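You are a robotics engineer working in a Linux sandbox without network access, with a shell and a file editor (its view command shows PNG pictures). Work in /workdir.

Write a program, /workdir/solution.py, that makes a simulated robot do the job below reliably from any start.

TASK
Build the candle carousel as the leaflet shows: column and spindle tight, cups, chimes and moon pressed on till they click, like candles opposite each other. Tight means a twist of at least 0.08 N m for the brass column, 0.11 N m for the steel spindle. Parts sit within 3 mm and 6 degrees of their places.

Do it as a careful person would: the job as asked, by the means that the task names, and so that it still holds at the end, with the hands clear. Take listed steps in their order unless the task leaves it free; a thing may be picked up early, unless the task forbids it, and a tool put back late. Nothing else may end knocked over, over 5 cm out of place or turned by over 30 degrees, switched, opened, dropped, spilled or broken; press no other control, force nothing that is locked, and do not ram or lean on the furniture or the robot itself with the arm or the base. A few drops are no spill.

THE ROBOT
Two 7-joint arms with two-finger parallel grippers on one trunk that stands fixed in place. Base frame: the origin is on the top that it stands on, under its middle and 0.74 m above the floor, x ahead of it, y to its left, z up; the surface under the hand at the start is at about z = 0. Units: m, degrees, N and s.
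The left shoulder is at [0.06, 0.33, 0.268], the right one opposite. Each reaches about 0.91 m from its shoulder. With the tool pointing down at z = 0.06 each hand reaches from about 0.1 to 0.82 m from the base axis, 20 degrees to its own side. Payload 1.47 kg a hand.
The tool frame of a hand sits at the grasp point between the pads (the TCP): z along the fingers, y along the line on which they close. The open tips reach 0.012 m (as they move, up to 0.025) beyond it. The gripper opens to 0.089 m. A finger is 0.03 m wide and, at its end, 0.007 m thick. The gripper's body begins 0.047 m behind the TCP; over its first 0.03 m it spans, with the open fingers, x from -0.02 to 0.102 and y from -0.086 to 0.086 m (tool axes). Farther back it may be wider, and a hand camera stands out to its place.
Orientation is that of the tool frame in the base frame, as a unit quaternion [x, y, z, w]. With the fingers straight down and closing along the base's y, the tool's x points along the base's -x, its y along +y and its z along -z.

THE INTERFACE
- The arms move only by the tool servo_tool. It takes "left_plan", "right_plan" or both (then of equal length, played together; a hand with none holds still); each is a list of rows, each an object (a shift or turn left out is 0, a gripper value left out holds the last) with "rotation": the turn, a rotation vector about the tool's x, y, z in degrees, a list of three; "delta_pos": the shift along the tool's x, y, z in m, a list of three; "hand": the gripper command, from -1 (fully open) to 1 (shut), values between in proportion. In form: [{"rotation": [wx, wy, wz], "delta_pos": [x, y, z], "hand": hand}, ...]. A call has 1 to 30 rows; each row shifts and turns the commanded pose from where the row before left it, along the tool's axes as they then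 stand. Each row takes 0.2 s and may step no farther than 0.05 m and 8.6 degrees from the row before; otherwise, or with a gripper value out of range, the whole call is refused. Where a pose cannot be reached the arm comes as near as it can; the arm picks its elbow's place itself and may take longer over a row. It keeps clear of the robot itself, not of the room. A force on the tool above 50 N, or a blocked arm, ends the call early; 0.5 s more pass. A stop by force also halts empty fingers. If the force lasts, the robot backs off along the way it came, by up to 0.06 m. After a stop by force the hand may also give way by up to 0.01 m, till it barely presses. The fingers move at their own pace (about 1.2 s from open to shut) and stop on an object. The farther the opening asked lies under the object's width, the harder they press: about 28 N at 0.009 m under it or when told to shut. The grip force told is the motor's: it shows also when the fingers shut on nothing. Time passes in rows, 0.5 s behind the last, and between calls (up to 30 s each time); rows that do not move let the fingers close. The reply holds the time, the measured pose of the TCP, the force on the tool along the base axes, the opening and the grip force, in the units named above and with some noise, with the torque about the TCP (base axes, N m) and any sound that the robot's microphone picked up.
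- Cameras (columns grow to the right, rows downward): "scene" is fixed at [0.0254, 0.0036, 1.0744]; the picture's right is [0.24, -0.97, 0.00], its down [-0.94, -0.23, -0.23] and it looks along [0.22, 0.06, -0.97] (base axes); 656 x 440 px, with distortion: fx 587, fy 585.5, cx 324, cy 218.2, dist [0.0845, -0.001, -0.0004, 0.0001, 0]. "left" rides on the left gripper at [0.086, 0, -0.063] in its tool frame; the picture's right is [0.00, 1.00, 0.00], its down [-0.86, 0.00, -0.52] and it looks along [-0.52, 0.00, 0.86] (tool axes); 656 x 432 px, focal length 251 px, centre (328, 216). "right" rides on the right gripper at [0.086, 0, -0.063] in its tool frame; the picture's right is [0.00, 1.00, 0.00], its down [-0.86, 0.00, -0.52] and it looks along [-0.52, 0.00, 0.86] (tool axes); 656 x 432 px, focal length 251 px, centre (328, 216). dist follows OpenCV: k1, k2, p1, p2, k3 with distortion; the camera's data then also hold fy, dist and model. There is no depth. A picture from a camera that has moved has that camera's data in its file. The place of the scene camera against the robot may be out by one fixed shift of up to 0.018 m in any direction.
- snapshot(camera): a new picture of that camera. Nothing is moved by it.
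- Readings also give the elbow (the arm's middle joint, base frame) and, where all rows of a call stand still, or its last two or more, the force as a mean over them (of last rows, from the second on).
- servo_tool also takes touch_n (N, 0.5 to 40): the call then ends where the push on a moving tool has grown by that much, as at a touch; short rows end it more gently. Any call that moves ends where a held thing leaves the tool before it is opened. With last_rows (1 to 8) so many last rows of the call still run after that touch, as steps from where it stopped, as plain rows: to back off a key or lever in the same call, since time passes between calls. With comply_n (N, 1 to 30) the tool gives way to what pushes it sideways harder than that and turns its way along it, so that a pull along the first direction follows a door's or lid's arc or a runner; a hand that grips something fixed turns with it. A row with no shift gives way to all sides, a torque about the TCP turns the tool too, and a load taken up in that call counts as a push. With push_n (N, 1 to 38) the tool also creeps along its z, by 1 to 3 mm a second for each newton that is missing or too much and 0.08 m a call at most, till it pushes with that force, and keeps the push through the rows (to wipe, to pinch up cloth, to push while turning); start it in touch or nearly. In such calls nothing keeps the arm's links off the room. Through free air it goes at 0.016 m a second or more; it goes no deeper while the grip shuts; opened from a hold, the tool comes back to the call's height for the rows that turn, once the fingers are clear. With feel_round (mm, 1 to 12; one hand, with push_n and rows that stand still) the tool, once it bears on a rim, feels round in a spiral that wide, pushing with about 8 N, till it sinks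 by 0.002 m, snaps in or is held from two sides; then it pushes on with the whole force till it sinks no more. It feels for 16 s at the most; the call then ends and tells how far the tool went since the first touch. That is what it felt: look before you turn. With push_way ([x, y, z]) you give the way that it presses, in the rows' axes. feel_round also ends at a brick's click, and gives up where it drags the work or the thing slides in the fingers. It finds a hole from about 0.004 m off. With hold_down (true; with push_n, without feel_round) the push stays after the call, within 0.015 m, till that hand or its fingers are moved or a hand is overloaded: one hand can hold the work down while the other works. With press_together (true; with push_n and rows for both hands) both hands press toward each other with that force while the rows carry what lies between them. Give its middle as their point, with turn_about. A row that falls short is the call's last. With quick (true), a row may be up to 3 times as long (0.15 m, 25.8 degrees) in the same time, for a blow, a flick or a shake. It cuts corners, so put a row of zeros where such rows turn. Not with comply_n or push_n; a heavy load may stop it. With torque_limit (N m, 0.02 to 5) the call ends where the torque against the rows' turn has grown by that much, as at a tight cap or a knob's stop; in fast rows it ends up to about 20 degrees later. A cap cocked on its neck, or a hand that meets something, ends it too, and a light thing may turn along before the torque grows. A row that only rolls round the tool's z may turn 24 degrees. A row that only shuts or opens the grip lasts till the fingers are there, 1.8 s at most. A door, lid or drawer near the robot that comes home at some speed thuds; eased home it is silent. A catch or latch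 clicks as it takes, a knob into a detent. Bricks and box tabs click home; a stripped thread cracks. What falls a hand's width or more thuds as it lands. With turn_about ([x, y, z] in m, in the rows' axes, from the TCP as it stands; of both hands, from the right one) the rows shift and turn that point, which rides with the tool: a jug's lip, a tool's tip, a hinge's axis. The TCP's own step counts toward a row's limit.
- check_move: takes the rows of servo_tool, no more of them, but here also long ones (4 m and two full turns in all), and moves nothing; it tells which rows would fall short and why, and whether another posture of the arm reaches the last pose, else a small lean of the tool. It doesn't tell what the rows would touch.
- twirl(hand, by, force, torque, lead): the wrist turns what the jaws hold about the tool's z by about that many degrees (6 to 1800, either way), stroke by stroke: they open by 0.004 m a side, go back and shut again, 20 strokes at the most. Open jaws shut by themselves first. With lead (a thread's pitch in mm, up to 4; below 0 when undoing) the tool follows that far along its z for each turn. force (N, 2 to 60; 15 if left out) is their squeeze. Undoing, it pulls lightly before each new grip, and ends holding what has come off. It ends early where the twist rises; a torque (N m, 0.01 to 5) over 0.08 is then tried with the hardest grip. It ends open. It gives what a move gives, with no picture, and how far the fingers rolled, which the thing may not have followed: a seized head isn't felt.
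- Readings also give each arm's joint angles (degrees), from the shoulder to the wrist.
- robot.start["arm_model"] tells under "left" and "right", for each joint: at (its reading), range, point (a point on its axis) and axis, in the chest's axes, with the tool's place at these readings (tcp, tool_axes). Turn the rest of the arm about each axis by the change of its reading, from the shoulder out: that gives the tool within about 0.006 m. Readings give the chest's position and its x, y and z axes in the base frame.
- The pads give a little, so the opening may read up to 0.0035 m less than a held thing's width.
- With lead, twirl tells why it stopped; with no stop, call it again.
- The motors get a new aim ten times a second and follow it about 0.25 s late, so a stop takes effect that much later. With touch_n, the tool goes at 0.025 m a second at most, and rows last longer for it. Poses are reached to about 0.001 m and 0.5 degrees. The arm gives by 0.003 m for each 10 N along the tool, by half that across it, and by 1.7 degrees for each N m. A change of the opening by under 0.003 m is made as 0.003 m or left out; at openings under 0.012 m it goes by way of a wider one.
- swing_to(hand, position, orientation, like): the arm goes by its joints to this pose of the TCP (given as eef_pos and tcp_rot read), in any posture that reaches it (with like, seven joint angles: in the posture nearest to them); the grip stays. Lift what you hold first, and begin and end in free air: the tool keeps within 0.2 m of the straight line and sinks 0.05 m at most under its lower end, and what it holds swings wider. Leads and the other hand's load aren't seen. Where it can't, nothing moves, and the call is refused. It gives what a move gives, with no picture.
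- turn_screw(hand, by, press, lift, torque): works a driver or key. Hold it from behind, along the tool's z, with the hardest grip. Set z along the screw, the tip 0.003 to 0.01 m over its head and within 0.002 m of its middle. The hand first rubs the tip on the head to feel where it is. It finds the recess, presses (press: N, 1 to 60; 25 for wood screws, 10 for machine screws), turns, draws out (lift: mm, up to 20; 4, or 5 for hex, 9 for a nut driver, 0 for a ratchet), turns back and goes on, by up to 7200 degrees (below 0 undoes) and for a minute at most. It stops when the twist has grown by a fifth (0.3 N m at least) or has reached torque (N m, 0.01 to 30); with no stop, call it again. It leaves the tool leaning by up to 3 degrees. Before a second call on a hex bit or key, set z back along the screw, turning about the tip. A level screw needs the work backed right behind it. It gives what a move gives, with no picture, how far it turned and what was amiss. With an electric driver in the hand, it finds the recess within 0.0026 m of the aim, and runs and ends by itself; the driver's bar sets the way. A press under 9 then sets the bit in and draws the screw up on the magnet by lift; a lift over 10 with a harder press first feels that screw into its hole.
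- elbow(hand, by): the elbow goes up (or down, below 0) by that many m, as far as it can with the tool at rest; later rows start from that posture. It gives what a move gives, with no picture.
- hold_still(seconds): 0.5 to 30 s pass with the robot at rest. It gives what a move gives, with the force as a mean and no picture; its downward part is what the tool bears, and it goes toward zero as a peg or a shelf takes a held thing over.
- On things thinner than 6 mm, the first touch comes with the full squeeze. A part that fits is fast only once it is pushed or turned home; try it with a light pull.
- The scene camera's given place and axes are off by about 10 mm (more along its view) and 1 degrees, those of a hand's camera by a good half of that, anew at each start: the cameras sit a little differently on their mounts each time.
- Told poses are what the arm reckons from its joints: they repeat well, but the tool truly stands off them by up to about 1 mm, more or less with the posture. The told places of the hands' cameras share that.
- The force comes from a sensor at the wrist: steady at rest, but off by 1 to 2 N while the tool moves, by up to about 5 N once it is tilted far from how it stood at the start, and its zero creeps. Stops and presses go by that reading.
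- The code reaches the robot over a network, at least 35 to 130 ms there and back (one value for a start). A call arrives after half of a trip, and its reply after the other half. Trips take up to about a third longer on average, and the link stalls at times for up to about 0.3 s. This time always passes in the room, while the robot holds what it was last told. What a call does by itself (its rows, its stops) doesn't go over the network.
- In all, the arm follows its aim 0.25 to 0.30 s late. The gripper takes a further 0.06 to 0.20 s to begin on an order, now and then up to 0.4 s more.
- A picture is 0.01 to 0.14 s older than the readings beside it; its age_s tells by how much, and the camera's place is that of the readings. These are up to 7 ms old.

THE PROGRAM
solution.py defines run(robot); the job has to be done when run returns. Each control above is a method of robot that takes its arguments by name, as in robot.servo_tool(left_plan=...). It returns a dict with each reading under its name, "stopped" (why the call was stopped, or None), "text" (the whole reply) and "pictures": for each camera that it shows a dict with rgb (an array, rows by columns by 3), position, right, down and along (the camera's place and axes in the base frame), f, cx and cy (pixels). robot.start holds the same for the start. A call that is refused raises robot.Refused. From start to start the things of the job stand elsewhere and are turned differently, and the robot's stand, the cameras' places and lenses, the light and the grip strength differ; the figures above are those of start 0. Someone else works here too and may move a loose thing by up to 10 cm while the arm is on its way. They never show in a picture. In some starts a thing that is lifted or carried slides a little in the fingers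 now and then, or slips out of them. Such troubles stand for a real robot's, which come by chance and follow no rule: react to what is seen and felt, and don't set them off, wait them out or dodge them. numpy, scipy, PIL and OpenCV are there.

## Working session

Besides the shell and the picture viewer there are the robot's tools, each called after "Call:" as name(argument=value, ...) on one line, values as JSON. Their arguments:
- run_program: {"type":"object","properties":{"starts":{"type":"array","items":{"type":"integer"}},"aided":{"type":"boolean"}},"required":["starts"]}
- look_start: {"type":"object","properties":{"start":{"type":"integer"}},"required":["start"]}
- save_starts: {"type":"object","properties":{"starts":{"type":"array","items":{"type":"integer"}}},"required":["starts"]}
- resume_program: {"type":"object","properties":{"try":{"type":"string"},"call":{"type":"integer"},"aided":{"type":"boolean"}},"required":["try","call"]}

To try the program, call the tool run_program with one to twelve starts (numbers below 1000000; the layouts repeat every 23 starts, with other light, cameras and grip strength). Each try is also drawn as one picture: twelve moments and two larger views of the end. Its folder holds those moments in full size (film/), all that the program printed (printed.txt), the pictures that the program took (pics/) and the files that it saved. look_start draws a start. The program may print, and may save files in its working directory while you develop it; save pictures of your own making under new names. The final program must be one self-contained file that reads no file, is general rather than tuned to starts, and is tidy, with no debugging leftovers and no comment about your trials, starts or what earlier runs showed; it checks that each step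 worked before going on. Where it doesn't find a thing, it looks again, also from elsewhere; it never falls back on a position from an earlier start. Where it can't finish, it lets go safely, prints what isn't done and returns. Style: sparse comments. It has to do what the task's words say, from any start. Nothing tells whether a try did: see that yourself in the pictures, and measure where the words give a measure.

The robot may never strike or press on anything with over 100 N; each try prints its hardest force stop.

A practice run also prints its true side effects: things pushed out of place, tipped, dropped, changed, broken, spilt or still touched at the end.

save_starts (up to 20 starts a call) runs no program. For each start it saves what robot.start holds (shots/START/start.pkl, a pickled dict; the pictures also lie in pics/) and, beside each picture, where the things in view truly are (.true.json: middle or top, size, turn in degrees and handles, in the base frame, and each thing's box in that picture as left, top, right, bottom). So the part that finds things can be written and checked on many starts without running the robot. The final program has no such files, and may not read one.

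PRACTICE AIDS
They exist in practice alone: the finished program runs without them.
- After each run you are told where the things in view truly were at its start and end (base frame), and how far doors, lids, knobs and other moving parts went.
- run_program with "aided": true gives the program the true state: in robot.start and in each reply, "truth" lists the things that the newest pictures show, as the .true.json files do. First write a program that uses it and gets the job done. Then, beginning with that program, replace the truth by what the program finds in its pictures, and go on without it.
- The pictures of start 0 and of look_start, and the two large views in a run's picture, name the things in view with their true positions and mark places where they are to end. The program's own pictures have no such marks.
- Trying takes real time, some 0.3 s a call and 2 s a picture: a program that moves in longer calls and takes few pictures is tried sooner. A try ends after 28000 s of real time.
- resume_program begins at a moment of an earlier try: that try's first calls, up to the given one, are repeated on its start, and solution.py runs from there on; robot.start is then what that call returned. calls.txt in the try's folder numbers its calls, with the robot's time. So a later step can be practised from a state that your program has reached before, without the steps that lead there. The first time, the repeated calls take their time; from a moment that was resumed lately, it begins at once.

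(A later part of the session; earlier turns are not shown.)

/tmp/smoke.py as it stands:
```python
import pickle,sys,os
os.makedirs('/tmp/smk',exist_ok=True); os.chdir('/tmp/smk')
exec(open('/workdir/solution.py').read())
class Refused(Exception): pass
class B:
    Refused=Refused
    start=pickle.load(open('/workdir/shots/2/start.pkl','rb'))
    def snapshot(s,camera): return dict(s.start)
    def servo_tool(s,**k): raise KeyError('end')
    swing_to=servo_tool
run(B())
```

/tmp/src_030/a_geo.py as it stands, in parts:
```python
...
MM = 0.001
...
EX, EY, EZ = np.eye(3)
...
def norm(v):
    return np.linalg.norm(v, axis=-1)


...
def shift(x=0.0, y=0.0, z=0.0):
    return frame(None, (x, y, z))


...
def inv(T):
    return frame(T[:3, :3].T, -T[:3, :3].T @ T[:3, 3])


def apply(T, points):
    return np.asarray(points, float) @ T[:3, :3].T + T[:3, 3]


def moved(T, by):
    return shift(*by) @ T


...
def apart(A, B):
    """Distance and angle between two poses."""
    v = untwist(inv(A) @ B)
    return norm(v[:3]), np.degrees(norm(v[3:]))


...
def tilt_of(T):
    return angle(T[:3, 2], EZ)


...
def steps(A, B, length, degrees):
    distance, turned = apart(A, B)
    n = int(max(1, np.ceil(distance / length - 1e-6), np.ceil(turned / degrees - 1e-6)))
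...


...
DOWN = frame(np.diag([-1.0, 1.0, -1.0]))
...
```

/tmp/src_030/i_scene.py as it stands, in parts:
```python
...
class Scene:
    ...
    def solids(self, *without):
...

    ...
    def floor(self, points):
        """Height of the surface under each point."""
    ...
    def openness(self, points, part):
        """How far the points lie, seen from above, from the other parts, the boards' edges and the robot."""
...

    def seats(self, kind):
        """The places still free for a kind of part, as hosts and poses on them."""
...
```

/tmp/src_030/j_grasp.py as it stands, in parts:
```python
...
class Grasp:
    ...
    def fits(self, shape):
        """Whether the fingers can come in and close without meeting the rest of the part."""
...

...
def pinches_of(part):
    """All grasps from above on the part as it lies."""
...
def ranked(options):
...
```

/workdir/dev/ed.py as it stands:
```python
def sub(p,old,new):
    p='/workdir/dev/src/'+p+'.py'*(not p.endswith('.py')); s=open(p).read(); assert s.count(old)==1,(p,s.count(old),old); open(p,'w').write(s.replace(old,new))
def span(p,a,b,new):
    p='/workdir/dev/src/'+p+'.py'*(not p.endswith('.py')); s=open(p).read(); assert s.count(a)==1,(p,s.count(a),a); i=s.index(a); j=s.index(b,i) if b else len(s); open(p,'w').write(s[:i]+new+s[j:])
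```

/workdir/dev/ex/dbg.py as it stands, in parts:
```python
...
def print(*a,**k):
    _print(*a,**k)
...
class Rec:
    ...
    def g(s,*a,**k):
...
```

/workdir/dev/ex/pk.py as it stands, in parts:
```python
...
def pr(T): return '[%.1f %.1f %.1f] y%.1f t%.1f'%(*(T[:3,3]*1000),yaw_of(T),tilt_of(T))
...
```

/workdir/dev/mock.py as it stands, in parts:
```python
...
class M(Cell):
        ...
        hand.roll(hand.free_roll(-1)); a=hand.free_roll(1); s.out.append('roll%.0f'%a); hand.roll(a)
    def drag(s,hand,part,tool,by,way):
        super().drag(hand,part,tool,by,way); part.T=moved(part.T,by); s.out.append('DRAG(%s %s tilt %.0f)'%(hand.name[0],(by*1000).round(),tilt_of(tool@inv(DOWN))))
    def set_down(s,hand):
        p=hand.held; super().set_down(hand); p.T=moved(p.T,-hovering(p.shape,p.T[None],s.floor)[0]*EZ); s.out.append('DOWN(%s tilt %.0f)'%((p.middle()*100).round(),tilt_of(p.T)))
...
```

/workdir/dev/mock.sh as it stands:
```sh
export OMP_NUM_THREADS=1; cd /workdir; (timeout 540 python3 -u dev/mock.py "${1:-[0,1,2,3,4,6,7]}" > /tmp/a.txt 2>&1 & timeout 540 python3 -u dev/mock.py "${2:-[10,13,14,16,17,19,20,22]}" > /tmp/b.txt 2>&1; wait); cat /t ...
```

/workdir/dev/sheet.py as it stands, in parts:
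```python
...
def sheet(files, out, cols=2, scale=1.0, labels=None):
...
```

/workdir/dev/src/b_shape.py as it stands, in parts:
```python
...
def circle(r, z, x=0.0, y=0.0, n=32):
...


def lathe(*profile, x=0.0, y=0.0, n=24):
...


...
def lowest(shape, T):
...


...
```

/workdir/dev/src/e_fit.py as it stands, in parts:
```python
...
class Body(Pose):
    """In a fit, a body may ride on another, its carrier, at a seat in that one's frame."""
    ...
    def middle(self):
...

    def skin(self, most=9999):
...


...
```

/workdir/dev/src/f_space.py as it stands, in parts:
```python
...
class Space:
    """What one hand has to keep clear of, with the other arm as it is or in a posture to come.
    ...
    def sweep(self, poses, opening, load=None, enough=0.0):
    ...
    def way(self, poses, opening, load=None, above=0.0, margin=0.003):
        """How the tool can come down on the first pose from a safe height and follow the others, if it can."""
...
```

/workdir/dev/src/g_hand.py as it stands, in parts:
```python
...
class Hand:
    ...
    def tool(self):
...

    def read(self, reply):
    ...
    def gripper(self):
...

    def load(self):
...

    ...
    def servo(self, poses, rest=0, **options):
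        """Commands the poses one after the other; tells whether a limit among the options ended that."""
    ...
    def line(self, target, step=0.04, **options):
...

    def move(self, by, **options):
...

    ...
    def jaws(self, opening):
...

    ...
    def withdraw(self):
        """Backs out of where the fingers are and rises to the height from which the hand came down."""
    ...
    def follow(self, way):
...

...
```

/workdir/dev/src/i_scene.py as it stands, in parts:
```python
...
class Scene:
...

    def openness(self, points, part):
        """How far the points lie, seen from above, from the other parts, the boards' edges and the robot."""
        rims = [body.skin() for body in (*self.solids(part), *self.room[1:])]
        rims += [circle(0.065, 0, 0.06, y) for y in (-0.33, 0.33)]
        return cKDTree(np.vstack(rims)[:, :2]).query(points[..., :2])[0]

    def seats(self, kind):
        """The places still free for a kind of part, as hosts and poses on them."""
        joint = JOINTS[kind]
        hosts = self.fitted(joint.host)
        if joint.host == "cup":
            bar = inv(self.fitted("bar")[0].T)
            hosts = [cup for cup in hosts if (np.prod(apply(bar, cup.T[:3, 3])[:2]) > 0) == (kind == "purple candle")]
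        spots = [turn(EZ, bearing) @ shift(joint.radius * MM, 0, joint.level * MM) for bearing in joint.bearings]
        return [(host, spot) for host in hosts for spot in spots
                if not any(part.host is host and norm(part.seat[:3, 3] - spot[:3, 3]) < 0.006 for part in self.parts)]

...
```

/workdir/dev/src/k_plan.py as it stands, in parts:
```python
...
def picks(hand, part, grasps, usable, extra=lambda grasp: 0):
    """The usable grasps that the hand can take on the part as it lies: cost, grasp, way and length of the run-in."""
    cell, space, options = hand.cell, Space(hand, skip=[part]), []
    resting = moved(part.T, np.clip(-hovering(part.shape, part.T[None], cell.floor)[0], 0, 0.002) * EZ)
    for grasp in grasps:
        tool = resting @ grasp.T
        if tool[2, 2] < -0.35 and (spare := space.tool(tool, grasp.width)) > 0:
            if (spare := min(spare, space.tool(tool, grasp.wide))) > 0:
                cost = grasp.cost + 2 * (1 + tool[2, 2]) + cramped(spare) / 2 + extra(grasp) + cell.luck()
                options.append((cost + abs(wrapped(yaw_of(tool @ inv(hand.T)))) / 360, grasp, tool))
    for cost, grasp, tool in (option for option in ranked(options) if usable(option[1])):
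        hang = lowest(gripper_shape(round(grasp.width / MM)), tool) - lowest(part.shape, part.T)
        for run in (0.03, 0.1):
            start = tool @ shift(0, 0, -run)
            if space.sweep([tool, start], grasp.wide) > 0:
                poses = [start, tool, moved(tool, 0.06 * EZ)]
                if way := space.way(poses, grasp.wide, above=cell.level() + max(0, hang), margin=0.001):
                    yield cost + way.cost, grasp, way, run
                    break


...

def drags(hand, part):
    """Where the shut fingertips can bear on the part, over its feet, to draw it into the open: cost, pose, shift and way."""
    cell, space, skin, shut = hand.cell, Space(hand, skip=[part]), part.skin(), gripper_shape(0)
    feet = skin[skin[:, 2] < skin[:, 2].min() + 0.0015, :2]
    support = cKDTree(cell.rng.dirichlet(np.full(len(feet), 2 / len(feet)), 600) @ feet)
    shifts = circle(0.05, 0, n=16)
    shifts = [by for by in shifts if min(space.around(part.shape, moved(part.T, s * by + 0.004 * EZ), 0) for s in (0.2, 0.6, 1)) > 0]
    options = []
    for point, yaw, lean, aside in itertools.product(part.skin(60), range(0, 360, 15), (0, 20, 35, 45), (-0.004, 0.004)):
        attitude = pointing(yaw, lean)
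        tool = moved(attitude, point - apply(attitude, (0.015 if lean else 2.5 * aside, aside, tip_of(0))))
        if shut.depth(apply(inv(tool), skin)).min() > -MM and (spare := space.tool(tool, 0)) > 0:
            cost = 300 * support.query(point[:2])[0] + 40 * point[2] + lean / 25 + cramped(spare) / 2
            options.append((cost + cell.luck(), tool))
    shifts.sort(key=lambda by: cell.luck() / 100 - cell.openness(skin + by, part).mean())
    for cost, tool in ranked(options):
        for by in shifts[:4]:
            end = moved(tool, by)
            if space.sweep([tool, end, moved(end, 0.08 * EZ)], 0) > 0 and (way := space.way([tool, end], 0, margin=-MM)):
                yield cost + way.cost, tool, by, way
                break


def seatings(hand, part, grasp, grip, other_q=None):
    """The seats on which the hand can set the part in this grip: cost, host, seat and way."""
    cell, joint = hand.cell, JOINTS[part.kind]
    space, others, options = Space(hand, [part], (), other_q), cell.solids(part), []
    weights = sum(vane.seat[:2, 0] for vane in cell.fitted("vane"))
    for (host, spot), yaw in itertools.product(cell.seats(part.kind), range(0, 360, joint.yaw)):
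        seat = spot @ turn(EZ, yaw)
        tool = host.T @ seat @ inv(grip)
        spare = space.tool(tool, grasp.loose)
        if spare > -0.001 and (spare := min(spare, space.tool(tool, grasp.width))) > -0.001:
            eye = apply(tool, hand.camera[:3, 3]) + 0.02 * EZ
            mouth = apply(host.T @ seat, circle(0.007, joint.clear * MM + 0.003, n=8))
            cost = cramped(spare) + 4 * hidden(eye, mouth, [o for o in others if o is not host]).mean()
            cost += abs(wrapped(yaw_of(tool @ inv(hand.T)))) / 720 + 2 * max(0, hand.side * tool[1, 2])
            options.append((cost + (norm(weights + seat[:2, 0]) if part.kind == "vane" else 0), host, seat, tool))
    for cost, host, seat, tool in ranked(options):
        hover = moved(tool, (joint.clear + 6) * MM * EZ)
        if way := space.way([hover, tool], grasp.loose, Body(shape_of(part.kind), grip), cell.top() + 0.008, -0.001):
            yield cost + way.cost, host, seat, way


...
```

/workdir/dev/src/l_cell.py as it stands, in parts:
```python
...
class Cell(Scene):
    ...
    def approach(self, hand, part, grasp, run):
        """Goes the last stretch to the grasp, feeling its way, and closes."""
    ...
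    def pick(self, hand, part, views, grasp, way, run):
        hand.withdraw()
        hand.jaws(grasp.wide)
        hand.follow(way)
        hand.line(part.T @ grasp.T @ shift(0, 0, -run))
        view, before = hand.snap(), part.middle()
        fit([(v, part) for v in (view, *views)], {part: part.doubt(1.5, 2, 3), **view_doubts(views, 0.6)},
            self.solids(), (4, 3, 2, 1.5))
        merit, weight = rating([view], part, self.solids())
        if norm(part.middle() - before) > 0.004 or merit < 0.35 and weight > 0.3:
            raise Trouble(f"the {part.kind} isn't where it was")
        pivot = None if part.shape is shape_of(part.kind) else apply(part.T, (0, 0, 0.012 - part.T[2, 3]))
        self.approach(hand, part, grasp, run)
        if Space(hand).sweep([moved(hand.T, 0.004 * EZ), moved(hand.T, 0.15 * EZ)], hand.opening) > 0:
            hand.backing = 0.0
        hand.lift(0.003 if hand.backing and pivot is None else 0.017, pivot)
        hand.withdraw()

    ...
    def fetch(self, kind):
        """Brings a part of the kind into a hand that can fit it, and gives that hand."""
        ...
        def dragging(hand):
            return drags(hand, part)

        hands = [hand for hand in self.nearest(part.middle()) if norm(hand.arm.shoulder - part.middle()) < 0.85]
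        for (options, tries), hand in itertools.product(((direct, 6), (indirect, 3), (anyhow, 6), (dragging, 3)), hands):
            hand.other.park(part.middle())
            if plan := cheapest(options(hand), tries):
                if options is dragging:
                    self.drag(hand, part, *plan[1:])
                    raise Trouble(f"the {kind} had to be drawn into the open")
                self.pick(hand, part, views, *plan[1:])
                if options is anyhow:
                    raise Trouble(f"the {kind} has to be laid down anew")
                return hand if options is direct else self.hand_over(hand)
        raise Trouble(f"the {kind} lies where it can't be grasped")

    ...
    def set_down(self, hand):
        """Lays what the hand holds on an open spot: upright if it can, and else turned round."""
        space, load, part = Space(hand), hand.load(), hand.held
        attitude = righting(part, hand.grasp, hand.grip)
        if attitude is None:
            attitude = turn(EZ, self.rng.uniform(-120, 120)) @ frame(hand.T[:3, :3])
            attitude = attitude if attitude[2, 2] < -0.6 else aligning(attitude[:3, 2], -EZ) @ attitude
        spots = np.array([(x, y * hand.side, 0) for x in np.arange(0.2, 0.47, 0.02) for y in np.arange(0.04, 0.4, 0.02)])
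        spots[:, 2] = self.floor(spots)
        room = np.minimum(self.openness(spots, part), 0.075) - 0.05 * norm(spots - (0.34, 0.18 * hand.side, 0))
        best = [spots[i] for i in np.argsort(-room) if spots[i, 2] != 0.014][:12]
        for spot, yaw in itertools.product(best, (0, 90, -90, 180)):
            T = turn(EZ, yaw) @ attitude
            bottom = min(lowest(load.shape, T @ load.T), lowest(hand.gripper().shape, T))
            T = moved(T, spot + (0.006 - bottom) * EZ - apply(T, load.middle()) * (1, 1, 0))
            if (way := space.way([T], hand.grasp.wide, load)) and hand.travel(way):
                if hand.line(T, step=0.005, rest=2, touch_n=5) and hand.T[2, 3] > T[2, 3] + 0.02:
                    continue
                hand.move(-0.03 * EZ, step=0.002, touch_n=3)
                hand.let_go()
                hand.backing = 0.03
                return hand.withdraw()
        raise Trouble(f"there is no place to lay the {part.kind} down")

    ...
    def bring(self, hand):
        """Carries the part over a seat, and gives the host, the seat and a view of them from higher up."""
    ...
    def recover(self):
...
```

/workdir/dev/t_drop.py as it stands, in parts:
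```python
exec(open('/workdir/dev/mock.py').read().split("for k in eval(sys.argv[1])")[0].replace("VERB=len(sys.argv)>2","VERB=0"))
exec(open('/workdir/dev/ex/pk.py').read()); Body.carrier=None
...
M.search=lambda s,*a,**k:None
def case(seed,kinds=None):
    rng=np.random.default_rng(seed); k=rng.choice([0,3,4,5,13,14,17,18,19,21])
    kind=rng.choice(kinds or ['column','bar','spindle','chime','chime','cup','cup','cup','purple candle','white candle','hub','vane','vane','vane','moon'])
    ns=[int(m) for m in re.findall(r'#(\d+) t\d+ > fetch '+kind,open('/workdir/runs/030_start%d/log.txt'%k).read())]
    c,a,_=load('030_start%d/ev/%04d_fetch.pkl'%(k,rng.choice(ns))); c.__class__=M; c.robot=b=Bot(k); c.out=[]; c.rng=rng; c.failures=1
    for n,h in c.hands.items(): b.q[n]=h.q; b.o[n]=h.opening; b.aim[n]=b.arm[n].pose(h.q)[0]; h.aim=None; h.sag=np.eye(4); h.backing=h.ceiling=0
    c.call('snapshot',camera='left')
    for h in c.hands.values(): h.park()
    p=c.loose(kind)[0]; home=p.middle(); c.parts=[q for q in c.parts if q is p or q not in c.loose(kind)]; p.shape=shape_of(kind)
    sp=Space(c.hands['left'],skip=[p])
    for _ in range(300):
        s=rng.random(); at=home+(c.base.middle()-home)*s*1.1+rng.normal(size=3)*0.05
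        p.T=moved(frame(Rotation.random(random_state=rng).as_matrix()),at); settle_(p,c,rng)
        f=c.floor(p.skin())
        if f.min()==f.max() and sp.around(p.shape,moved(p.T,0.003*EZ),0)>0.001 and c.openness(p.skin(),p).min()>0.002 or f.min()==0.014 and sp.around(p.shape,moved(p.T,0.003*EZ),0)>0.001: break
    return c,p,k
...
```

```bash
cd /workdir && sed -i "s/    ns=\[int(m)/    kind=str(kind); ns=[int(m)/" dev/t_drop.py
export OMP_NUM_THREADS=1; (timeout 560 python3 dev/t_drop.py "range(0,60)" > /tmp/a.txt 2>&1 & timeout 560 python3 dev/t_drop.py "range(60,120)" > /tmp/b.txt 2>&1; wait); cat /tmp/a.txt /tmp/b.txt | wc -l; cat /tmp/a.txt /tmp/b.txt | grep -E "FAIL|DOWN|DRAG|\[[a-z]|Error|File|BAD" | cut -c1-220;  cat /tmp/a.txt /tmp/b.txt | awk '{print $NF}' | tr '\n' ' '
```

```text
120
FAIL 10 s18 moon tilt 81 floor 14 open 0: [moon lies where it can't be grasped] [moon lies where it can't be grasped] [moon lies where it can't be grasped] [moon lies where it can't be grasped] [moon lies where it can't 
ok   25 s14 spindle tilt 90 floor 0 open 3: DOWN(tilt 0)  cpu 4
ok   33 s19 cup tilt 57 floor 0 open 5: DOWN(tilt 0)  cpu 9
ok   42 s0 vane tilt 44 floor 0 open 20: DOWN(tilt 44)  cpu 3
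ok   49 s0 cup tilt 57 floor 18 open 45: DOWN(tilt 0)  cpu 18
ok   51 s5 moon tilt 90 floor 0 open 25: DOWN(tilt 90) HO[ 39 -22  11]  cpu 6
ok   67 s18 cup tilt 57 floor 18 open 7: DOWN(tilt 0)  cpu 19
ok   70 s17 cup tilt 57 floor 18 open 73: DOWN(tilt 0)  cpu 16
ok   73 s19 cup tilt 57 floor 18 open 38: DOWN(tilt 0)  cpu 17
ok   76 s14 vane tilt 90 floor 14 open 0: [right hand found no free way] DOWN(tilt 44)  cpu 17
ok   78 s18 cup tilt 113 floor 14 open 1: DOWN(tilt 0)  cpu 5
ok   93 s21 moon tilt 81 floor 0 open 20: DRAG(lean 20) DOWN(tilt 0)  cpu 8
ok   94 s0 chime tilt 0 floor 14 open 4: DOWN(tilt 0)  cpu 6
ok   98 s5 moon tilt 90 floor 0 open 20: DRAG(lean 35) HO[ 37 -22  11]  cpu 8
ok   100 s18 vane tilt 90 floor 14 open 0: DRAG(lean 35) HO[30 21 13]  cpu 14
ok   106 s14 moon tilt 90 floor 0 open 7: DRAG(lean 20) DOWN(tilt 90) DOWN(tilt 90) HO[ 31 -22  17]  cpu 19
ok   116 s4 spindle tilt 90 floor 18 open 3: DOWN(tilt 90) HO[38 22 12]  cpu 6
4 6 3 1 2 3 3 4 3 2 80 1 3 1 8 2 3 3 5 7 3 3 4 1 3 4 1 1 3 3 3 2 2 9 3 1 4 2 5 4 3 2 3 3 1 4 3 2 5 18 2 6 4 1 3 2 2 3 3 3 3 4 4 4 3 4 2 19 1 3 16 1 2 17 2 1 17 2 5 2 1 4 2 1 1 3 4 5 3 4 6 3 5 8 6 3 1 1 8 1 14 2 3 1 3 4 19 4 2 7 2 4 1 3 2 2 6 2 2 2 
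```

```bash
cd /workdir && cat > /tmp/t.py <<'EOF'
import sys,faulthandler; sys.argv=sys.argv[:1]
exec(open('/workdir/dev/t_drop.py').read())
ims=[]
for seed in (10,76,93,98,106):
    c,p,k=case(seed); print(seed,k,p.kind,pr(p.T),'base',pr(c.base.T),'leaf',pr(c.leaflet.T))
    im=np.full((330,330,3),255,np.uint8); m=p.middle()
    for b in [*c.boards,c.leaflet,*c.parts]:
        for piece in b.shape.pieces:
            w=apply(b.T,piece); uv=np.int32(165-(w-m)[:,[1,0]]*1400); col=(0,0,255) if b is p else (0,0,0) if w[:,2].min()<0.06 else (255,160,100)
            cv2.polylines(im,[cv2.convexHull(uv)],True,col,1)
    ims.append(im)
sheet(ims,'/workdir/dev/v/a.png',cols=5)
c,p,k=case(76)
try: h=c.fetch(p.kind); print('fetched',h.name,c.out); c.bring(h)
except Trouble: traceback.print_exc(limit=-3)
for h in c.hands.values(): print(h.name,pr(h.T),h.q.round(),h.held,Space(h).tool(h.T,h.opening,h.load()))
EOF
timeout 300 python3 /tmp/t.py 2>&1 | cut -c1-200 | tail -24
```

```text
Traceback (most recent call last):
  File "<string>", line 61, in hand_over
  File "/workdir/dev/src/l_cell.py", line 287, in hand_over
    giver.follow(way)
    ~~~~~~~~~~~~^^^^^
  File "/workdir/dev/src/g_hand.py", line 209, in follow
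    raise Trouble(f"the {self.name} hand found no free way")
Trouble: the right hand found no free way
10 18 moon [393.3 32.2 20.7] y-90.7 t81.1 base [369.1 69.5 -0.0] y29.4 t0.0 leaf [520.4 65.8 1.2] y0.0 t0.0
76 14 vane [395.8 -116.0 17.4] y-134.7 t90.0 base [368.8 -92.3 0.0] y53.7 t0.0 leaf [521.0 -84.1 1.5] y0.1 t0.0
93 21 moon [378.7 -44.2 6.7] y0.6 t81.2 base [353.6 59.6 0.0] y-4.3 t0.0 leaf [474.1 130.4 1.4] y0.2 t0.0
98 5 moon [428.3 -145.1 6.8] y-42.4 t90.0 base [351.2 -58.7 0.0] y11.8 t0.0 leaf [520.7 -83.9 1.6] y0.0 t0.0
106 14 moon [283.5 -69.5 6.8] y77.8 t90.0 base [368.9 -91.4 0.0] y53.8 t0.0 leaf [521.0 -84.1 1.5] y0.1 t0.0
left [299.9 320.3 300.2] y-92.1 t179.8 [ -5. -49.   5. 144.   4.  85. 148.] None 0.025
right [256.3 -155.7 121.7] y-39.7 t138.4 [ 87.  -7.  10. 170. 111. -44. 111.] <__main__.Part object at 0x7f1ba4a44c50> -0.0020173402
```

View /workdir/dev/v/a.png

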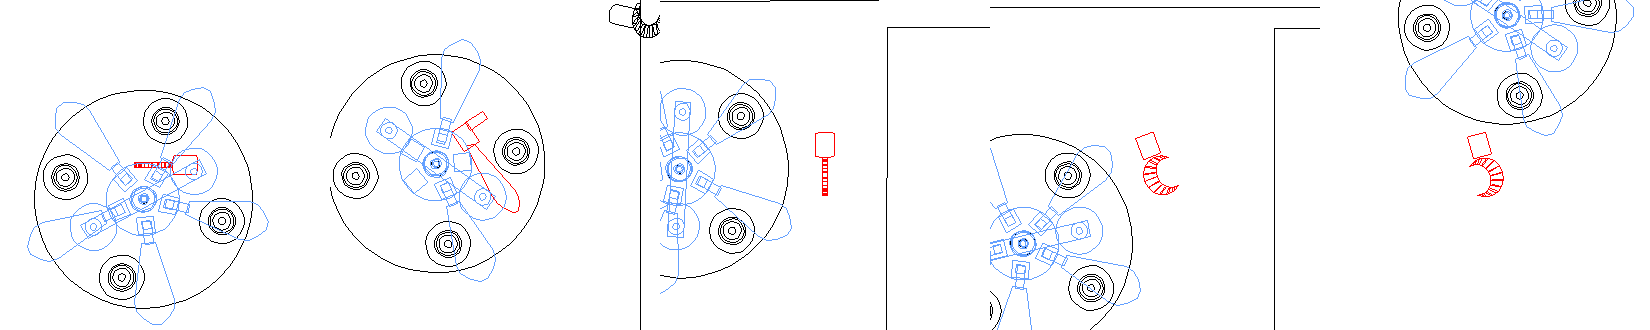

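```bash
cd /workdir && cat > /tmp/e1.py <<'EOF'
exec(open('/workdir/dev/ed.py').read())
sub('k_plan','''                    yield cost + way.cost, grasp, way, run
                    break
''','''                    back = [moved(T, 0.004 * EZ) for T in (tool, start, way.poses[0])]
                    brushes = space.sweep(back, grasp.width, Body(part.shape, inv(grasp.T)), -MM) < -MM
                    yield cost + way.cost + 4 * brushes, grasp, way, run
                    if not brushes:
                        break
''')
sub('l_cell','''        self.approach(hand, part, grasp, run)
        if Space(hand).sweep([moved(hand.T, 0.004 * EZ), moved(hand.T, 0.15 * EZ)], hand.opening) > 0:
''','''        load = Body(part.shape, inv(grasp.T))
        self.approach(hand, part, grasp, run)
        if Space(hand).sweep([moved(hand.T, 0.004 * EZ), moved(hand.T, 0.15 * EZ)], hand.opening, load) > 0:
''')
EOF
python3 /tmp/e1.py
export OMP_NUM_THREADS=1; (timeout 560 python3 dev/t_drop.py "[76]+list(range(120,200))" > /tmp/a.txt 2>&1 & timeout 560 python3 dev/t_drop.py "range(200,280)" > /tmp/b.txt 2>&1; wait); cat /tmp/a.txt /tmp/b.txt | wc -l; head -1 /tmp/a.txt; cat /tmp/a.txt /tmp/b.txt | grep -E "FAIL|DOWN.*DOWN|DRAG|\[[a-z]|Error|File|BAD" | cut -c1-180
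```

```text
161
ok   76 s14 vane tilt 90 floor 14 open 0: [right hand found no free way] DOWN(tilt 44)  cpu 19
ok   76 s14 vane tilt 90 floor 14 open 0: [right hand found no free way] DOWN(tilt 44)  cpu 19
ok   126 s5 column tilt 90 floor 0 open 10: DRAG(lean 0) HO[38  6 11]  cpu 11
ok   152 s17 chime tilt 114 floor 18 open 28: [chime can't be handed over] DOWN(tilt 114) HO[ 38 -22  12]  cpu 5
FAIL 183 s21 moon tilt 90 floor 0 open 10: DRAG(lean 20) DRAG(lean 0) DRAG(lean 0) DRAG(lean 0) DRAG(lean 0) DRAG(lean 0)  cpu 35
ok   184 s5 column tilt 90 floor 0 open 9: DRAG(lean 0) HO[ 38 -26  11]  cpu 9
ok   191 s3 moon tilt 90 floor 14 open 0: DRAG(lean 45) DRAG(lean 35) DOWN(tilt 90) HO[ 31 -22  11]  cpu 17
ok   197 s21 moon tilt 90 floor 0 open 4: DRAG(lean 20) DOWN(tilt 90) HO[ 31 -22  11]  cpu 10
ok   200 s0 white candle tilt 90 floor 0 open 5: DRAG(lean 0) HO[38 28 10]  cpu 10
FAIL 201 s4 moon tilt 90 floor 14 open 0: [moon lies where it can't be grasped] [moon lies where it can't be grasped] [moon lies where it can't be grasped] [moon lies where it can'
ok   204 s18 purple candle tilt 90 floor 0 open 17: HO[38 26 13] BAD1 cpu 3
ok   214 s0 bar tilt 147 floor 0 open 6: DRAG(lean 0) HO[ 38 -21  19]  cpu 9
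FAIL 218 s14 moon tilt 90 floor 14 open 0: [moon lies where it can't be grasped] [moon lies where it can't be grasped] [moon lies where it can't be grasped] [moon lies where it can
ok   236 s14 vane tilt 147 floor 0 open 3: DRAG(lean 0) HO[ 30 -21  18]  cpu 9
ok   249 s18 moon tilt 90 floor 0 open 5: DRAG(lean 35) DOWN(tilt 90) HO[29 22 11]  cpu 11
ok   252 s19 purple candle tilt 90 floor 14 open 0: DRAG(lean 45) HO[ 30 -24  12]  cpu 21
ok   274 s14 moon tilt 90 floor 0 open 3: DRAG(lean 20) DOWN(tilt 90) HO[ 37 -22  16] BAD2 cpu 17
```

```bash
cd /workdir && cat > /tmp/t.py <<'EOF'
import sys,faulthandler; sys.argv=sys.argv[:1]
exec(open('/workdir/dev/t_drop.py').read())
c,p,k=case(183); print(k,p.kind,pr(p.T),'base',pr(c.base.T),'leaf',pr(c.leaflet.T),[pr(b.T) for b in c.boards])
for i in range(4):
    try: c.recover(); h=c.fetch(p.kind); break
    except Trouble as e: print(e,pr(p.T),'open %.0f'%(c.openness(p.skin(),p).min()*1000)); c.failures+=1
c,p,k=case(152); print(pr(p.T))
try: c.fetch(p.kind)
except Trouble as e: print(e,[(h.name,pr(h.T)) for h in c.hands.values()])
EOF
timeout 300 python3 /tmp/t.py 2>&1 | cut -c1-250 | tail -24
```

```text
21 moon [318.8 -73.9 6.8] y-81.2 t90.0 base [353.6 59.6 0.0] y-4.3 t0.0 leaf [474.1 130.4 1.4] y0.2 t0.0 ['[306.5 337.9 -0.6] y0.0 t0.0', '[309.5 -208.7 -0.6] y-0.0 t0.0']
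the moon had to be drawn into the open [368.8 -73.9 6.8] y-81.4 t90.0 open 10
the moon had to be drawn into the open [418.8 -73.9 6.8] y-81.4 t90.0 open 9
the moon had to be drawn into the open [368.8 -73.9 6.8] y-81.4 t90.0 open 10
the moon had to be drawn into the open [418.8 -73.9 6.8] y-81.4 t90.0 open 9
[328.4 -288.8 34.5] y46.8 t113.5
the chime can't be handed over [('left', '[300.0 320.0 300.0] y0.0 t180.0'), ('right', '[329.2 -288.5 163.2] y18.6 t173.5')]
```

```bash
cd /workdir && cat > /tmp/e1.py <<'EOF'
exec(open('/workdir/dev/ed.py').read())
span('i_scene','    def openness(','    def seats(','''    def openness(self, points, part):
        """How good the points are for the part to lie at: near a hand, and far from other parts, edges and the robot."""
        rims = [body.skin() for body in (*self.solids(part), *self.room[1:])]
        rims += [circle(0.065, 0, 0.06, y) for y in (-0.33, 0.33)]
        room = cKDTree(np.vstack(rims)[:, :2]).query(points[:, :2])[0].clip(max=0.07)
        return room + 0.3 * norm(points - self.base.T[:3, 3]).clip(max=0.2) - 0.06 * norm(np.abs(points) - (0.34, 0.18, 0))

''')
sub('l_cell','''        room = np.minimum(self.openness(spots, part), 0.075) - 0.05 * norm(spots - (0.34, 0.18 * hand.side, 0))
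        best = [spots[i] for i in np.argsort(-room) if spots[i, 2] != 0.014][:12]
''','''        best = spots[np.argsort(-self.openness(spots, part))[:12]]
''')
EOF
python3 /tmp/e1.py
python3 - <<'EOF'
s=open('/workdir/dev/t_drop.py').read()
s=s.replace("c.openness(p.skin(),p)","opn(c,p)").replace("def case(","def opn(c,p): return cKDTree(np.vstack([b.skin() for b in (*c.solids(p),*c.room[1:])]+[circle(0.065,0,0.06,y) for y in (-.33,.33)])[:,:2]).query(p.skin()[:,:2])[0]\ndef case(")
open('/workdir/dev/t_drop.py','w').write(s)
EOF
export OMP_NUM_THREADS=1; (timeout 400 python3 dev/t_drop.py "[183,93,98,106,191,197,249,274,252,214,236,126,100,25,33,49]" > /tmp/a.txt 2>&1 & timeout 400 python3 dev/t_drop.py "range(300,345)" "['vane']"> /tmp/b.txt 2>&1; wait); cat /tmp/a.txt | cut -c1-130; cat /tmp/b.txt | wc -l; cat /tmp/b.txt | grep -E "FAIL|DOWN.*DOWN|DRAG|\[[a-z]|Error|File|BAD" | cut -c1-150
```

```text
FAIL 183 s21 moon tilt 90 floor 0 open 10: DRAG(lean 20) DRAG(lean 0) DRAG(lean 0) DRAG(lean 0) DRAG(lean 0) DRAG(lean 0)  cpu 32
ok   93 s21 moon tilt 81 floor 0 open 20: DRAG(lean 20) DOWN(tilt 0)  cpu 8
ok   98 s5 moon tilt 90 floor 0 open 20: DRAG(lean 35) HO[ 37 -22  11]  cpu 9
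ok   106 s14 moon tilt 90 floor 0 open 7: DRAG(lean 20) DOWN(tilt 90) HO[ 31 -22  17]  cpu 13
ok   191 s3 moon tilt 90 floor 14 open 0: DRAG(lean 45) DRAG(lean 35) DOWN(tilt 90) HO[ 31 -22  11]  cpu 17
ok   197 s21 moon tilt 90 floor 0 open 4: DRAG(lean 20) DOWN(tilt 90) HO[ 31 -22  11]  cpu 10
ok   249 s18 moon tilt 90 floor 0 open 5: DRAG(lean 35) HO[29 22 11]  cpu 9
ok   274 s14 moon tilt 90 floor 0 open 3: DRAG(lean 20) DOWN(tilt 90) HO[ 37 -22  16]  cpu 10
ok   252 s19 purple candle tilt 90 floor 14 open 0: DRAG(lean 45) HO[ 30 -24  12]  cpu 21
ok   214 s0 bar tilt 147 floor 0 open 6: DRAG(lean 0) HO[ 38 -21  19]  cpu 9
ok   236 s14 vane tilt 147 floor 0 open 3: DRAG(lean 0) HO[ 30 -21  18]  cpu 10
ok   126 s5 column tilt 90 floor 0 open 10: DRAG(lean 0) HO[38  6 11]  cpu 10
ok   100 s18 vane tilt 90 floor 14 open 0: DRAG(lean 35) HO[30 21 13]  cpu 11
ok   25 s14 spindle tilt 90 floor 0 open 3: DOWN(tilt 0)  cpu 4
ok   33 s19 cup tilt 57 floor 0 open 5: DOWN(tilt 0)  cpu 10
ok   49 s0 cup tilt 57 floor 18 open 45: DOWN(tilt 0)  cpu 19
45
FAIL 309 s14 vane tilt 90 floor 14 open 0: [vane lies where it can't be grasped] [vane lies where it can't be grasped] [vane lies where it can't be gr
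FAIL 337 s5 vane tilt 147 floor 14 open 0: [vane lies where it can't be grasped] [vane lies where it can't be grasped] [vane lies where it can't be gr
ok   344 s3 vane tilt 147 floor 0 open 19: DRAG(lean 35) HO[ 38 -21  13]  cpu 13
```

```bash
cd /workdir && cat > /tmp/t.py <<'EOF'
import sys,faulthandler; sys.argv=sys.argv[:1]
exec(open('/workdir/dev/t_drop.py').read())
c,p,k=case(183)
for i in range(6):
    try: c.recover(); h=c.fetch(p.kind); break
    except Trouble as e: print(pr(p.T),'open %.0f'%(opn(c,p).min()*1000)); c.failures+=1
h=c.hands['right']; sp=Space(h,skip=[p]); gs=pinches_of(p)
r=sorted([(sp.tool(p.T@g.T,g.wide),tuple(g.centre*1000),tilt_of(p.T@g.T@inv(DOWN)),g.fits(p.shape)) for g in gs],reverse=True)
print(len(gs),[(round(a*1000,1),np.round(b).tolist(),round(t),f) for a,b,t,f in r[:12]])
ims=[]
for seed,kk in ((309,['vane']),(337,['vane']),(201,None),(218,None)):
    c,p,k=case(seed,kk)
    im=np.full((330,330,3),255,np.uint8); m=c.base.middle()
    for b in [*c.boards,c.leaflet,*c.parts]:
        for piece in b.shape.pieces:
            w=apply(b.T,piece); uv=np.int32(165-(w-m)[:,[1,0]]*1400); col=(0,0,255) if b is p else (0,0,0) if w[:,2].min()<0.06 else (255,160,100)
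            cv2.polylines(im,[cv2.convexHull(uv)],True,col,1)
    ims.append(im)
sheet(ims,'/workdir/dev/v/a.png',cols=4)
EOF
timeout 300 python3 /tmp/t.py 2>&1 | cut -c1-700 | tail -24
```

```text
[368.8 -73.9 6.8] y-81.4 t90.0 open 10
[418.8 -73.9 6.8] y-81.4 t90.0 open 9
[368.8 -73.9 6.8] y-81.4 t90.0 open 10
[418.8 -73.9 6.8] y-81.4 t90.0 open 9
[368.8 -73.9 6.8] y-81.4 t90.0 open 10
[418.8 -73.9 6.8] y-81.4 t90.0 open 9
252 [(np.float64(-1.2), [0.0, 0.0, 7.0], 0, np.False_), (np.float64(-1.2), [0.0, 0.0, 7.0], 0, np.False_), (np.float64(-2.1), [0.0, 0.0, 7.0], 15, np.False_), (np.float64(-2.1), [0.0, 0.0, 7.0], 15, np.False_), (np.float64(-2.4), [0.0, 0.0, 7.0], 15, np.False_), (np.float64(-2.4), [0.0, 0.0, 7.0], 15, np.False_), (np.float64(-2.5), [0.0, 0.0, 7.0], 15, np.False_), (np.float64(-2.8), [0.0, 0.0, 7.0], 30, np.False_), (np.float64(-2.8), [0.0, 0.0, 7.0], 30, np.False_), (np.float64(-3.0), [0.0, 0.0, 7.0], 20, np.False_), (np.float64(-3.1), [0.0, 0.0, 7.0], 30, np.False_), (np.float64(-3.1), [0.0, 0.0, 7.0], 30, np.False_)]
```

View /workdir/dev/v/a.png

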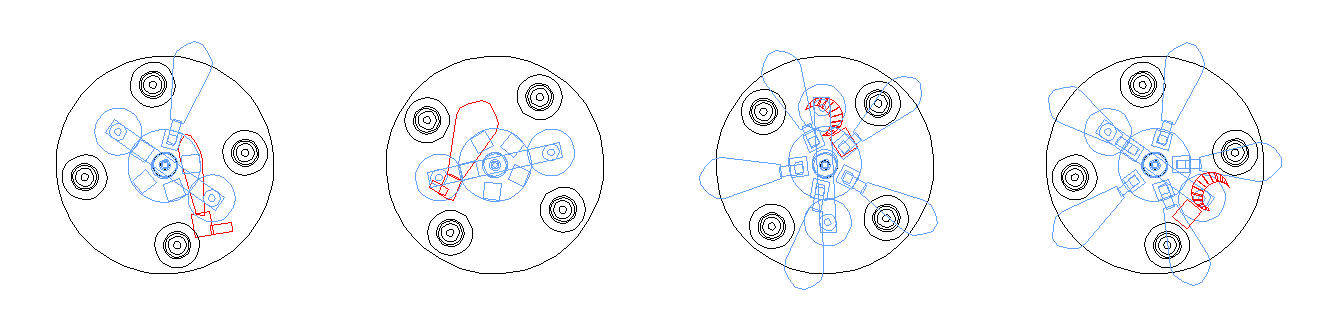

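```bash
cd /workdir && cat > /tmp/e1.py <<'EOF'
exec(open('/workdir/dev/ed.py').read())
sub('k_plan','''    shifts = circle(0.05, 0, n=16)
''','''    shifts = lathe((0.05, 0), (0.02, 0), n=16)
''')
sub('k_plan','(0, 20, 35, 45), (-0.004','(0, 20, 35, 48, 60), (-0.004')
sub('k_plan','for by in shifts[:4]:','for by in shifts[:5]:')
EOF
python3 /tmp/e1.py
export OMP_NUM_THREADS=1; (timeout 500 python3 dev/t_drop.py "[183,10,201,218,93,98,191,252,100]" > /tmp/a.txt 2>&1 & timeout 500 python3 dev/t_drop.py "[309,337,344]" "['vane']"> /tmp/b.txt 2>&1; wait); cat /tmp/a.txt /tmp/b.txt | cut -c1-150
```

```text
ok   183 s21 moon tilt 90 floor 0 open 10: DRAG(lean 20) DRAG(lean 0) HO[ 31 -22  11]  cpu 17
FAIL 10 s18 moon tilt 81 floor 14 open 0: [moon lies where it can't be grasped] [moon lies where it can't be grasped] [moon lies where it can't be gra
FAIL 201 s4 moon tilt 90 floor 14 open 0: [moon lies where it can't be grasped] [moon lies where it can't be grasped] [moon lies where it can't be gra
FAIL 218 s14 moon tilt 90 floor 14 open 0: [moon lies where it can't be grasped] [moon lies where it can't be grasped] [moon lies where it can't be gr
ok   93 s21 moon tilt 81 floor 0 open 20: DRAG(lean 20) DOWN(tilt 0)  cpu 10
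ok   98 s5 moon tilt 90 floor 0 open 20: DRAG(lean 35) HO[ 37 -22  11]  cpu 10
ok   191 s3 moon tilt 90 floor 14 open 0: DRAG(lean 48) DRAG(lean 35) DOWN(tilt 90) HO[ 39 -22  12]  cpu 24
ok   252 s19 purple candle tilt 90 floor 14 open 0: DRAG(lean 35) DOWN(tilt 90) HO[ 38 -28  10]  cpu 18
ok   100 s18 vane tilt 90 floor 14 open 0: DRAG(lean 35) HO[38 20 13]  cpu 13
FAIL 309 s14 vane tilt 90 floor 14 open 0: [vane lies where it can't be grasped] [vane lies where it can't be grasped] [vane lies where it can't be gr
FAIL 337 s5 vane tilt 147 floor 14 open 0: [vane lies where it can't be grasped] [vane lies where it can't be grasped] [vane lies where it can't be gr
ok   344 s3 vane tilt 147 floor 0 open 19: DRAG(lean 35) HO[ 38 -21  13]  cpu 19
```

```bash
cd /workdir && cat > /tmp/e1.py <<'EOF'
exec(open('/workdir/dev/ed.py').read())
span('k_plan','''    for cost, tool in ranked(options):
        for by in shifts[:5]:''','def seatings(','''    for cost, tool in ranked(options):
        for by, run in itertools.product(shifts[:5], (0, 0.1)):
            over = moved(tool, 0.008 * EZ)
            poses = [over @ shift(0, 0, -run), over, tool, moved(tool, by), moved(over, by), moved(over, by) @ shift(0, 0, -run)]
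            if space.sweep([*poses, moved(poses[-1], 0.07 * EZ)], 0) > 0 and (way := space.way(poses, 0, margin=-MM)):
                yield cost + way.cost, way
                break


''')
sub('k_plan','to draw it into the open: cost, pose, shift and way."""','to draw it into the open: cost and way."""')
span('l_cell','    def drag(','    def set_down(','''    def drag(self, hand, part, way):
        _, start, over, tool, end, _, leave = way.poses
        by = end[:3, 3] - tool[:3, 3]
        hand.withdraw()
        hand.jaws(0)
        hand.follow(way)
        hand.line(start, step=0.02)
        hand.line(over, step=0.01, rest=2)
        hand.backing = apart(start, over)[0]
        room = lowest(hand.gripper().shape, tool) - self.floor(part.middle())
        if hand.line(moved(tool, -room * EZ), step=0.0015, touch_n=4):
            hand.servo([hand.aim] * 4 + steps(hand.aim, moved(hand.aim, by), 0.003, 8), push_n=3, push_way=(-tool[2, :3]).tolist())
            part.T, hand.aim = moved(part.T, by), hand.T
        hand.move(0.008 * EZ)
        hand.withdraw()

''')
sub('l_cell','self.drag(hand, part, *plan[1:])','self.drag(hand, part, plan[1])')
sub('l_cell','_, start, over, tool, end, _, leave = way.poses','start, over, tool, end = way.poses[1:5]')
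EOF
python3 /tmp/e1.py
python3 - <<'EOF'
s=open('/workdir/dev/t_drop.py').read()
s=s.replace("def drag(s,hand,part,tool,by,way):\n    T=part.T; Cell.drag(s,hand,part,tool,by,way);","def drag(s,hand,part,way):\n    tool=way.poses[3]; by=way.poses[4][:3,3]-tool[:3,3]; T=part.T; Cell.drag(s,hand,part,way);")
open('/workdir/dev/t_drop.py','w').write(s)
s=open('/workdir/dev/mock.py').read()
s=s.replace("def drag(s,hand,part,tool,by,way):\n        super().drag(hand,part,tool,by,way);","def drag(s,hand,part,way):\n        tool=way.poses[3]; by=way.poses[4][:3,3]-tool[:3,3]; super().drag(hand,part,way);")
open('/workdir/dev/mock.py','w').write(s)
EOF
export OMP_NUM_THREADS=1; (timeout 500 python3 dev/t_drop.py "[10,201,218,93,191]" > /tmp/a.txt 2>&1 & timeout 500 python3 dev/t_drop.py "[309,337,344]" "['vane']"> /tmp/b.txt 2>&1; wait); cat /tmp/a.txt /tmp/b.txt | cut -c1-150
```

```text
FAIL 10 s18 moon tilt 81 floor 14 open 0: [moon lies where it can't be grasped] [moon lies where it can't be grasped] [moon lies where it can't be gra
FAIL 201 s4 moon tilt 90 floor 14 open 0: [moon lies where it can't be grasped] [moon lies where it can't be grasped] [moon lies where it can't be gra
FAIL 218 s14 moon tilt 90 floor 14 open 0: [moon lies where it can't be grasped] [moon lies where it can't be grasped] [moon lies where it can't be gr
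ok   93 s21 moon tilt 81 floor 0 open 20: DRAG(lean 20) HO[ 38 -23  12]  cpu 8
ok   191 s3 moon tilt 90 floor 14 open 0: DRAG(lean 48) DRAG(lean 35) DOWN(tilt 90) HO[ 31 -22  11]  cpu 19
ok   309 s14 vane tilt 90 floor 14 open 0: DRAG(lean 35) HO[ 29 -21  14]  cpu 11
ok   337 s5 vane tilt 147 floor 14 open 0: [vane lies where it can't be grasped] DRAG(lean 48) HO[ 30 -21  19]  cpu 27
ok   344 s3 vane tilt 147 floor 0 open 19: DRAG(lean 35) HO[ 38 -21  13]  cpu 29
```

```bash
cd /workdir && cat > /tmp/t.py <<'EOF'
import sys,faulthandler; sys.argv=sys.argv[:1]
exec(open('/workdir/dev/t_drop.py').read())
import inspect as _i
src=open('/workdir/dev/src/k_plan.py').read(); src=src[src.index('def drags'):src.index('def seatings')]
src=src.replace("    for cost, tool in ranked(options):","    print(hand.name,len(shifts),len(options),[(round(tilt_of(t@inv(DOWN))),round(space.tool(t,0)*1000)) for _,t in ranked(options)[:8]]); import collections as cc; st=cc.Counter()\n    for cost, tool in ranked(options):").replace("            if space.sweep([*poses","            st[tuple(space.sweep(poses[i:i+2],0)>0 for i in range(5))]+=1\n            if space.sweep([*poses")+"    print(st)\n"
exec(src)
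for seed in (218,201,10):
    c,p,k=case(seed)
    for h in c.hands.values(): list(itertools.islice(drags(h,p),1))
EOF
timeout 300 python3 /tmp/t.py 2>&1 | sed 's/np.True_/1/g; s/np.False_/0/g' | cut -c1-300 | tail -24
```

```text
left 6 21 [(48, 4), (48, 3), (48, 1), (48, 0), (48, 5), (48, 1), (48, 5), (48, 5)]
Counter({(0, 1, 0, 0, 0): 90, (1, 1, 0, 0, 0): 82, (0, 0, 0, 0, 0): 10, (1, 1, 1, 0, 0): 10, (0, 1, 1, 0, 0): 10, (1, 1, 0, 0, 1): 8})
right 6 21 [(48, 4), (48, 3), (48, 5), (48, 1), (48, 4), (48, 5), (48, 5), (48, 0)]
Counter({(0, 1, 0, 0, 0): 91, (1, 1, 0, 0, 0): 69, (1, 1, 0, 0, 1): 22, (1, 1, 1, 1, 1): 14, (0, 1, 1, 1, 0): 14})
left 11 30 [(48, 3), (48, 2), (48, 1), (48, 2), (48, 0), (48, 0), (48, 0), (48, 1)]
Counter({(0, 1, 0, 0, 0): 150, (1, 1, 0, 0, 0): 146, (1, 1, 0, 0, 1): 4})
right 11 30 [(48, 3), (48, 2), (48, 2), (48, 1), (48, 0), (48, 0), (48, 0), (48, 4)]
Counter({(0, 1, 0, 0, 0): 147, (1, 1, 0, 0, 0): 146, (1, 1, 1, 1, 1): 3, (0, 1, 1, 1, 0): 3, (1, 1, 0, 0, 1): 1})
left 10 9 [(48, 4), (48, 2), (48, 2), (48, 4), (48, 1), (48, 2), (48, 4), (48, 1)]
Counter({(0, 0, 0, 0, 1): 47, (0, 0, 0, 0, 0): 23, (1, 1, 0, 0, 1): 16, (1, 1, 0, 0, 0): 4})
right 10 9 [(48, 4), (48, 2), (48, 4), (48, 2), (48, 2), (48, 1), (48, 4), (48, 1)]
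Counter({(0, 0, 0, 0, 1): 47, (0, 0, 0, 0, 0): 23, (1, 1, 0, 0, 1): 16, (1, 1, 0, 0, 0): 4})
```

```bash
cd /workdir && sed -i 's/(0, 20, 35, 48, 60), (-0.004/(0, 20, 35, 48), (-0.004/' dev/src/k_plan.py && bash dev/mock.sh "[0,1,4,22]" "[13,20,16,7]"; python3 dev/build.py pk dbg "CAP=5400" "MOST=14" && python3 /tmp/smoke.py | tail -3; rm -rf /tmp/src_031; cp -r dev/src /tmp/src_031; df -h /workdir | tail -1; du -sh runs
```

```text
      1 Trouble: the vane has to be laid down anew.
      1 0 bar/r0 .. hub/r HO[ 38 -21  13] van/l0 van/r1 van/r0(0.4) van/r1(0.3) DOWN([ 26. -20.   3.] tilt 89) HO[ 37 -21  14] van/l1(0.3) HO[ 29 -21  11] moo/l  | t 1295 calls 799 cpu 33
      1 Trouble: the vane had to be drawn into the open.
      1 1 bar/r3 .. hub/r van/r1 van/r0 van/r1(0.3) van/r0(0.4) DRAG(r [  0. -50.   0.] tilt 0) HO[ 38 -21  13] van/l0(0.4) HO[ 37 -22  12] moo/l  | t 1219 calls 775 cpu 34
      1 4 bar/r3 .. hub/r van/r0 HO[ 38 -21  13] van/l0 van/r0(0.4) van/r0(0.4) van/r1(0.3) HO[ 37 -22  12] moo/l  | t 1185 calls 747 cpu 30
      1 22 bar/r4 .. hub/r van/r3 van/r1 van/r1(0.3) van/r0(0.4) van/r1(0.3) HO[ 37 -22  12] moo/l  | t 1127 calls 727 cpu 30
      1 13 HO[ 38 -21  13] bar/l0 .. hub/r van/r0 van/r1 van/r0(0.4) van/r0(0.4) HO[ 38 -21  18] van/l0(0.4) HO[ 37 -22  16] moo/l  | t 1182 calls 757 cpu 38
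      1 Trouble: the bar has to be laid down anew.
      1 20 DOWN([20. -6.  1.] tilt 0) bar/r0 .. hub/r van/r2 HO[ 29 -20  19] van/l1 van/r0(0.4) van/r0(0.4) HO[ 38 -21  26] van/l0(0.4) HO[ 37 -22  24] moo/l  | t 1316 calls 820 cpu 39
      1 16 bar/r0 spi/r roll293 .. hub/r HO[ 30 -21  13] van/l0 van/r1 van/r0(0.4) van/r0(0.4) van/r1(0.3) HO[ 29 -21  11] moo/l  | t 1233 calls 765 cpu 39
      1 7 bar/r4 .. hub/r van/r0 HO[ 30 -20  13] van/l0 van/r1(0.3) van/r1(0.3) van/r0(0.4) HO[ 37 -22  12] moo/l  | t 1236 calls 744 cpu 34
2569 lines
ERR KeyError('end') [('travel', 1099), ('<genexpr>', 1099), ('glide', 1077), ('swing', 1062), ('call', 1829), ('servo_tool', 9)]
end: unfitted 20 calls 2 t 0 wall 1 cpu 2
/dev/vda        252G   10G   72G  13% /
8.4G	runs
```

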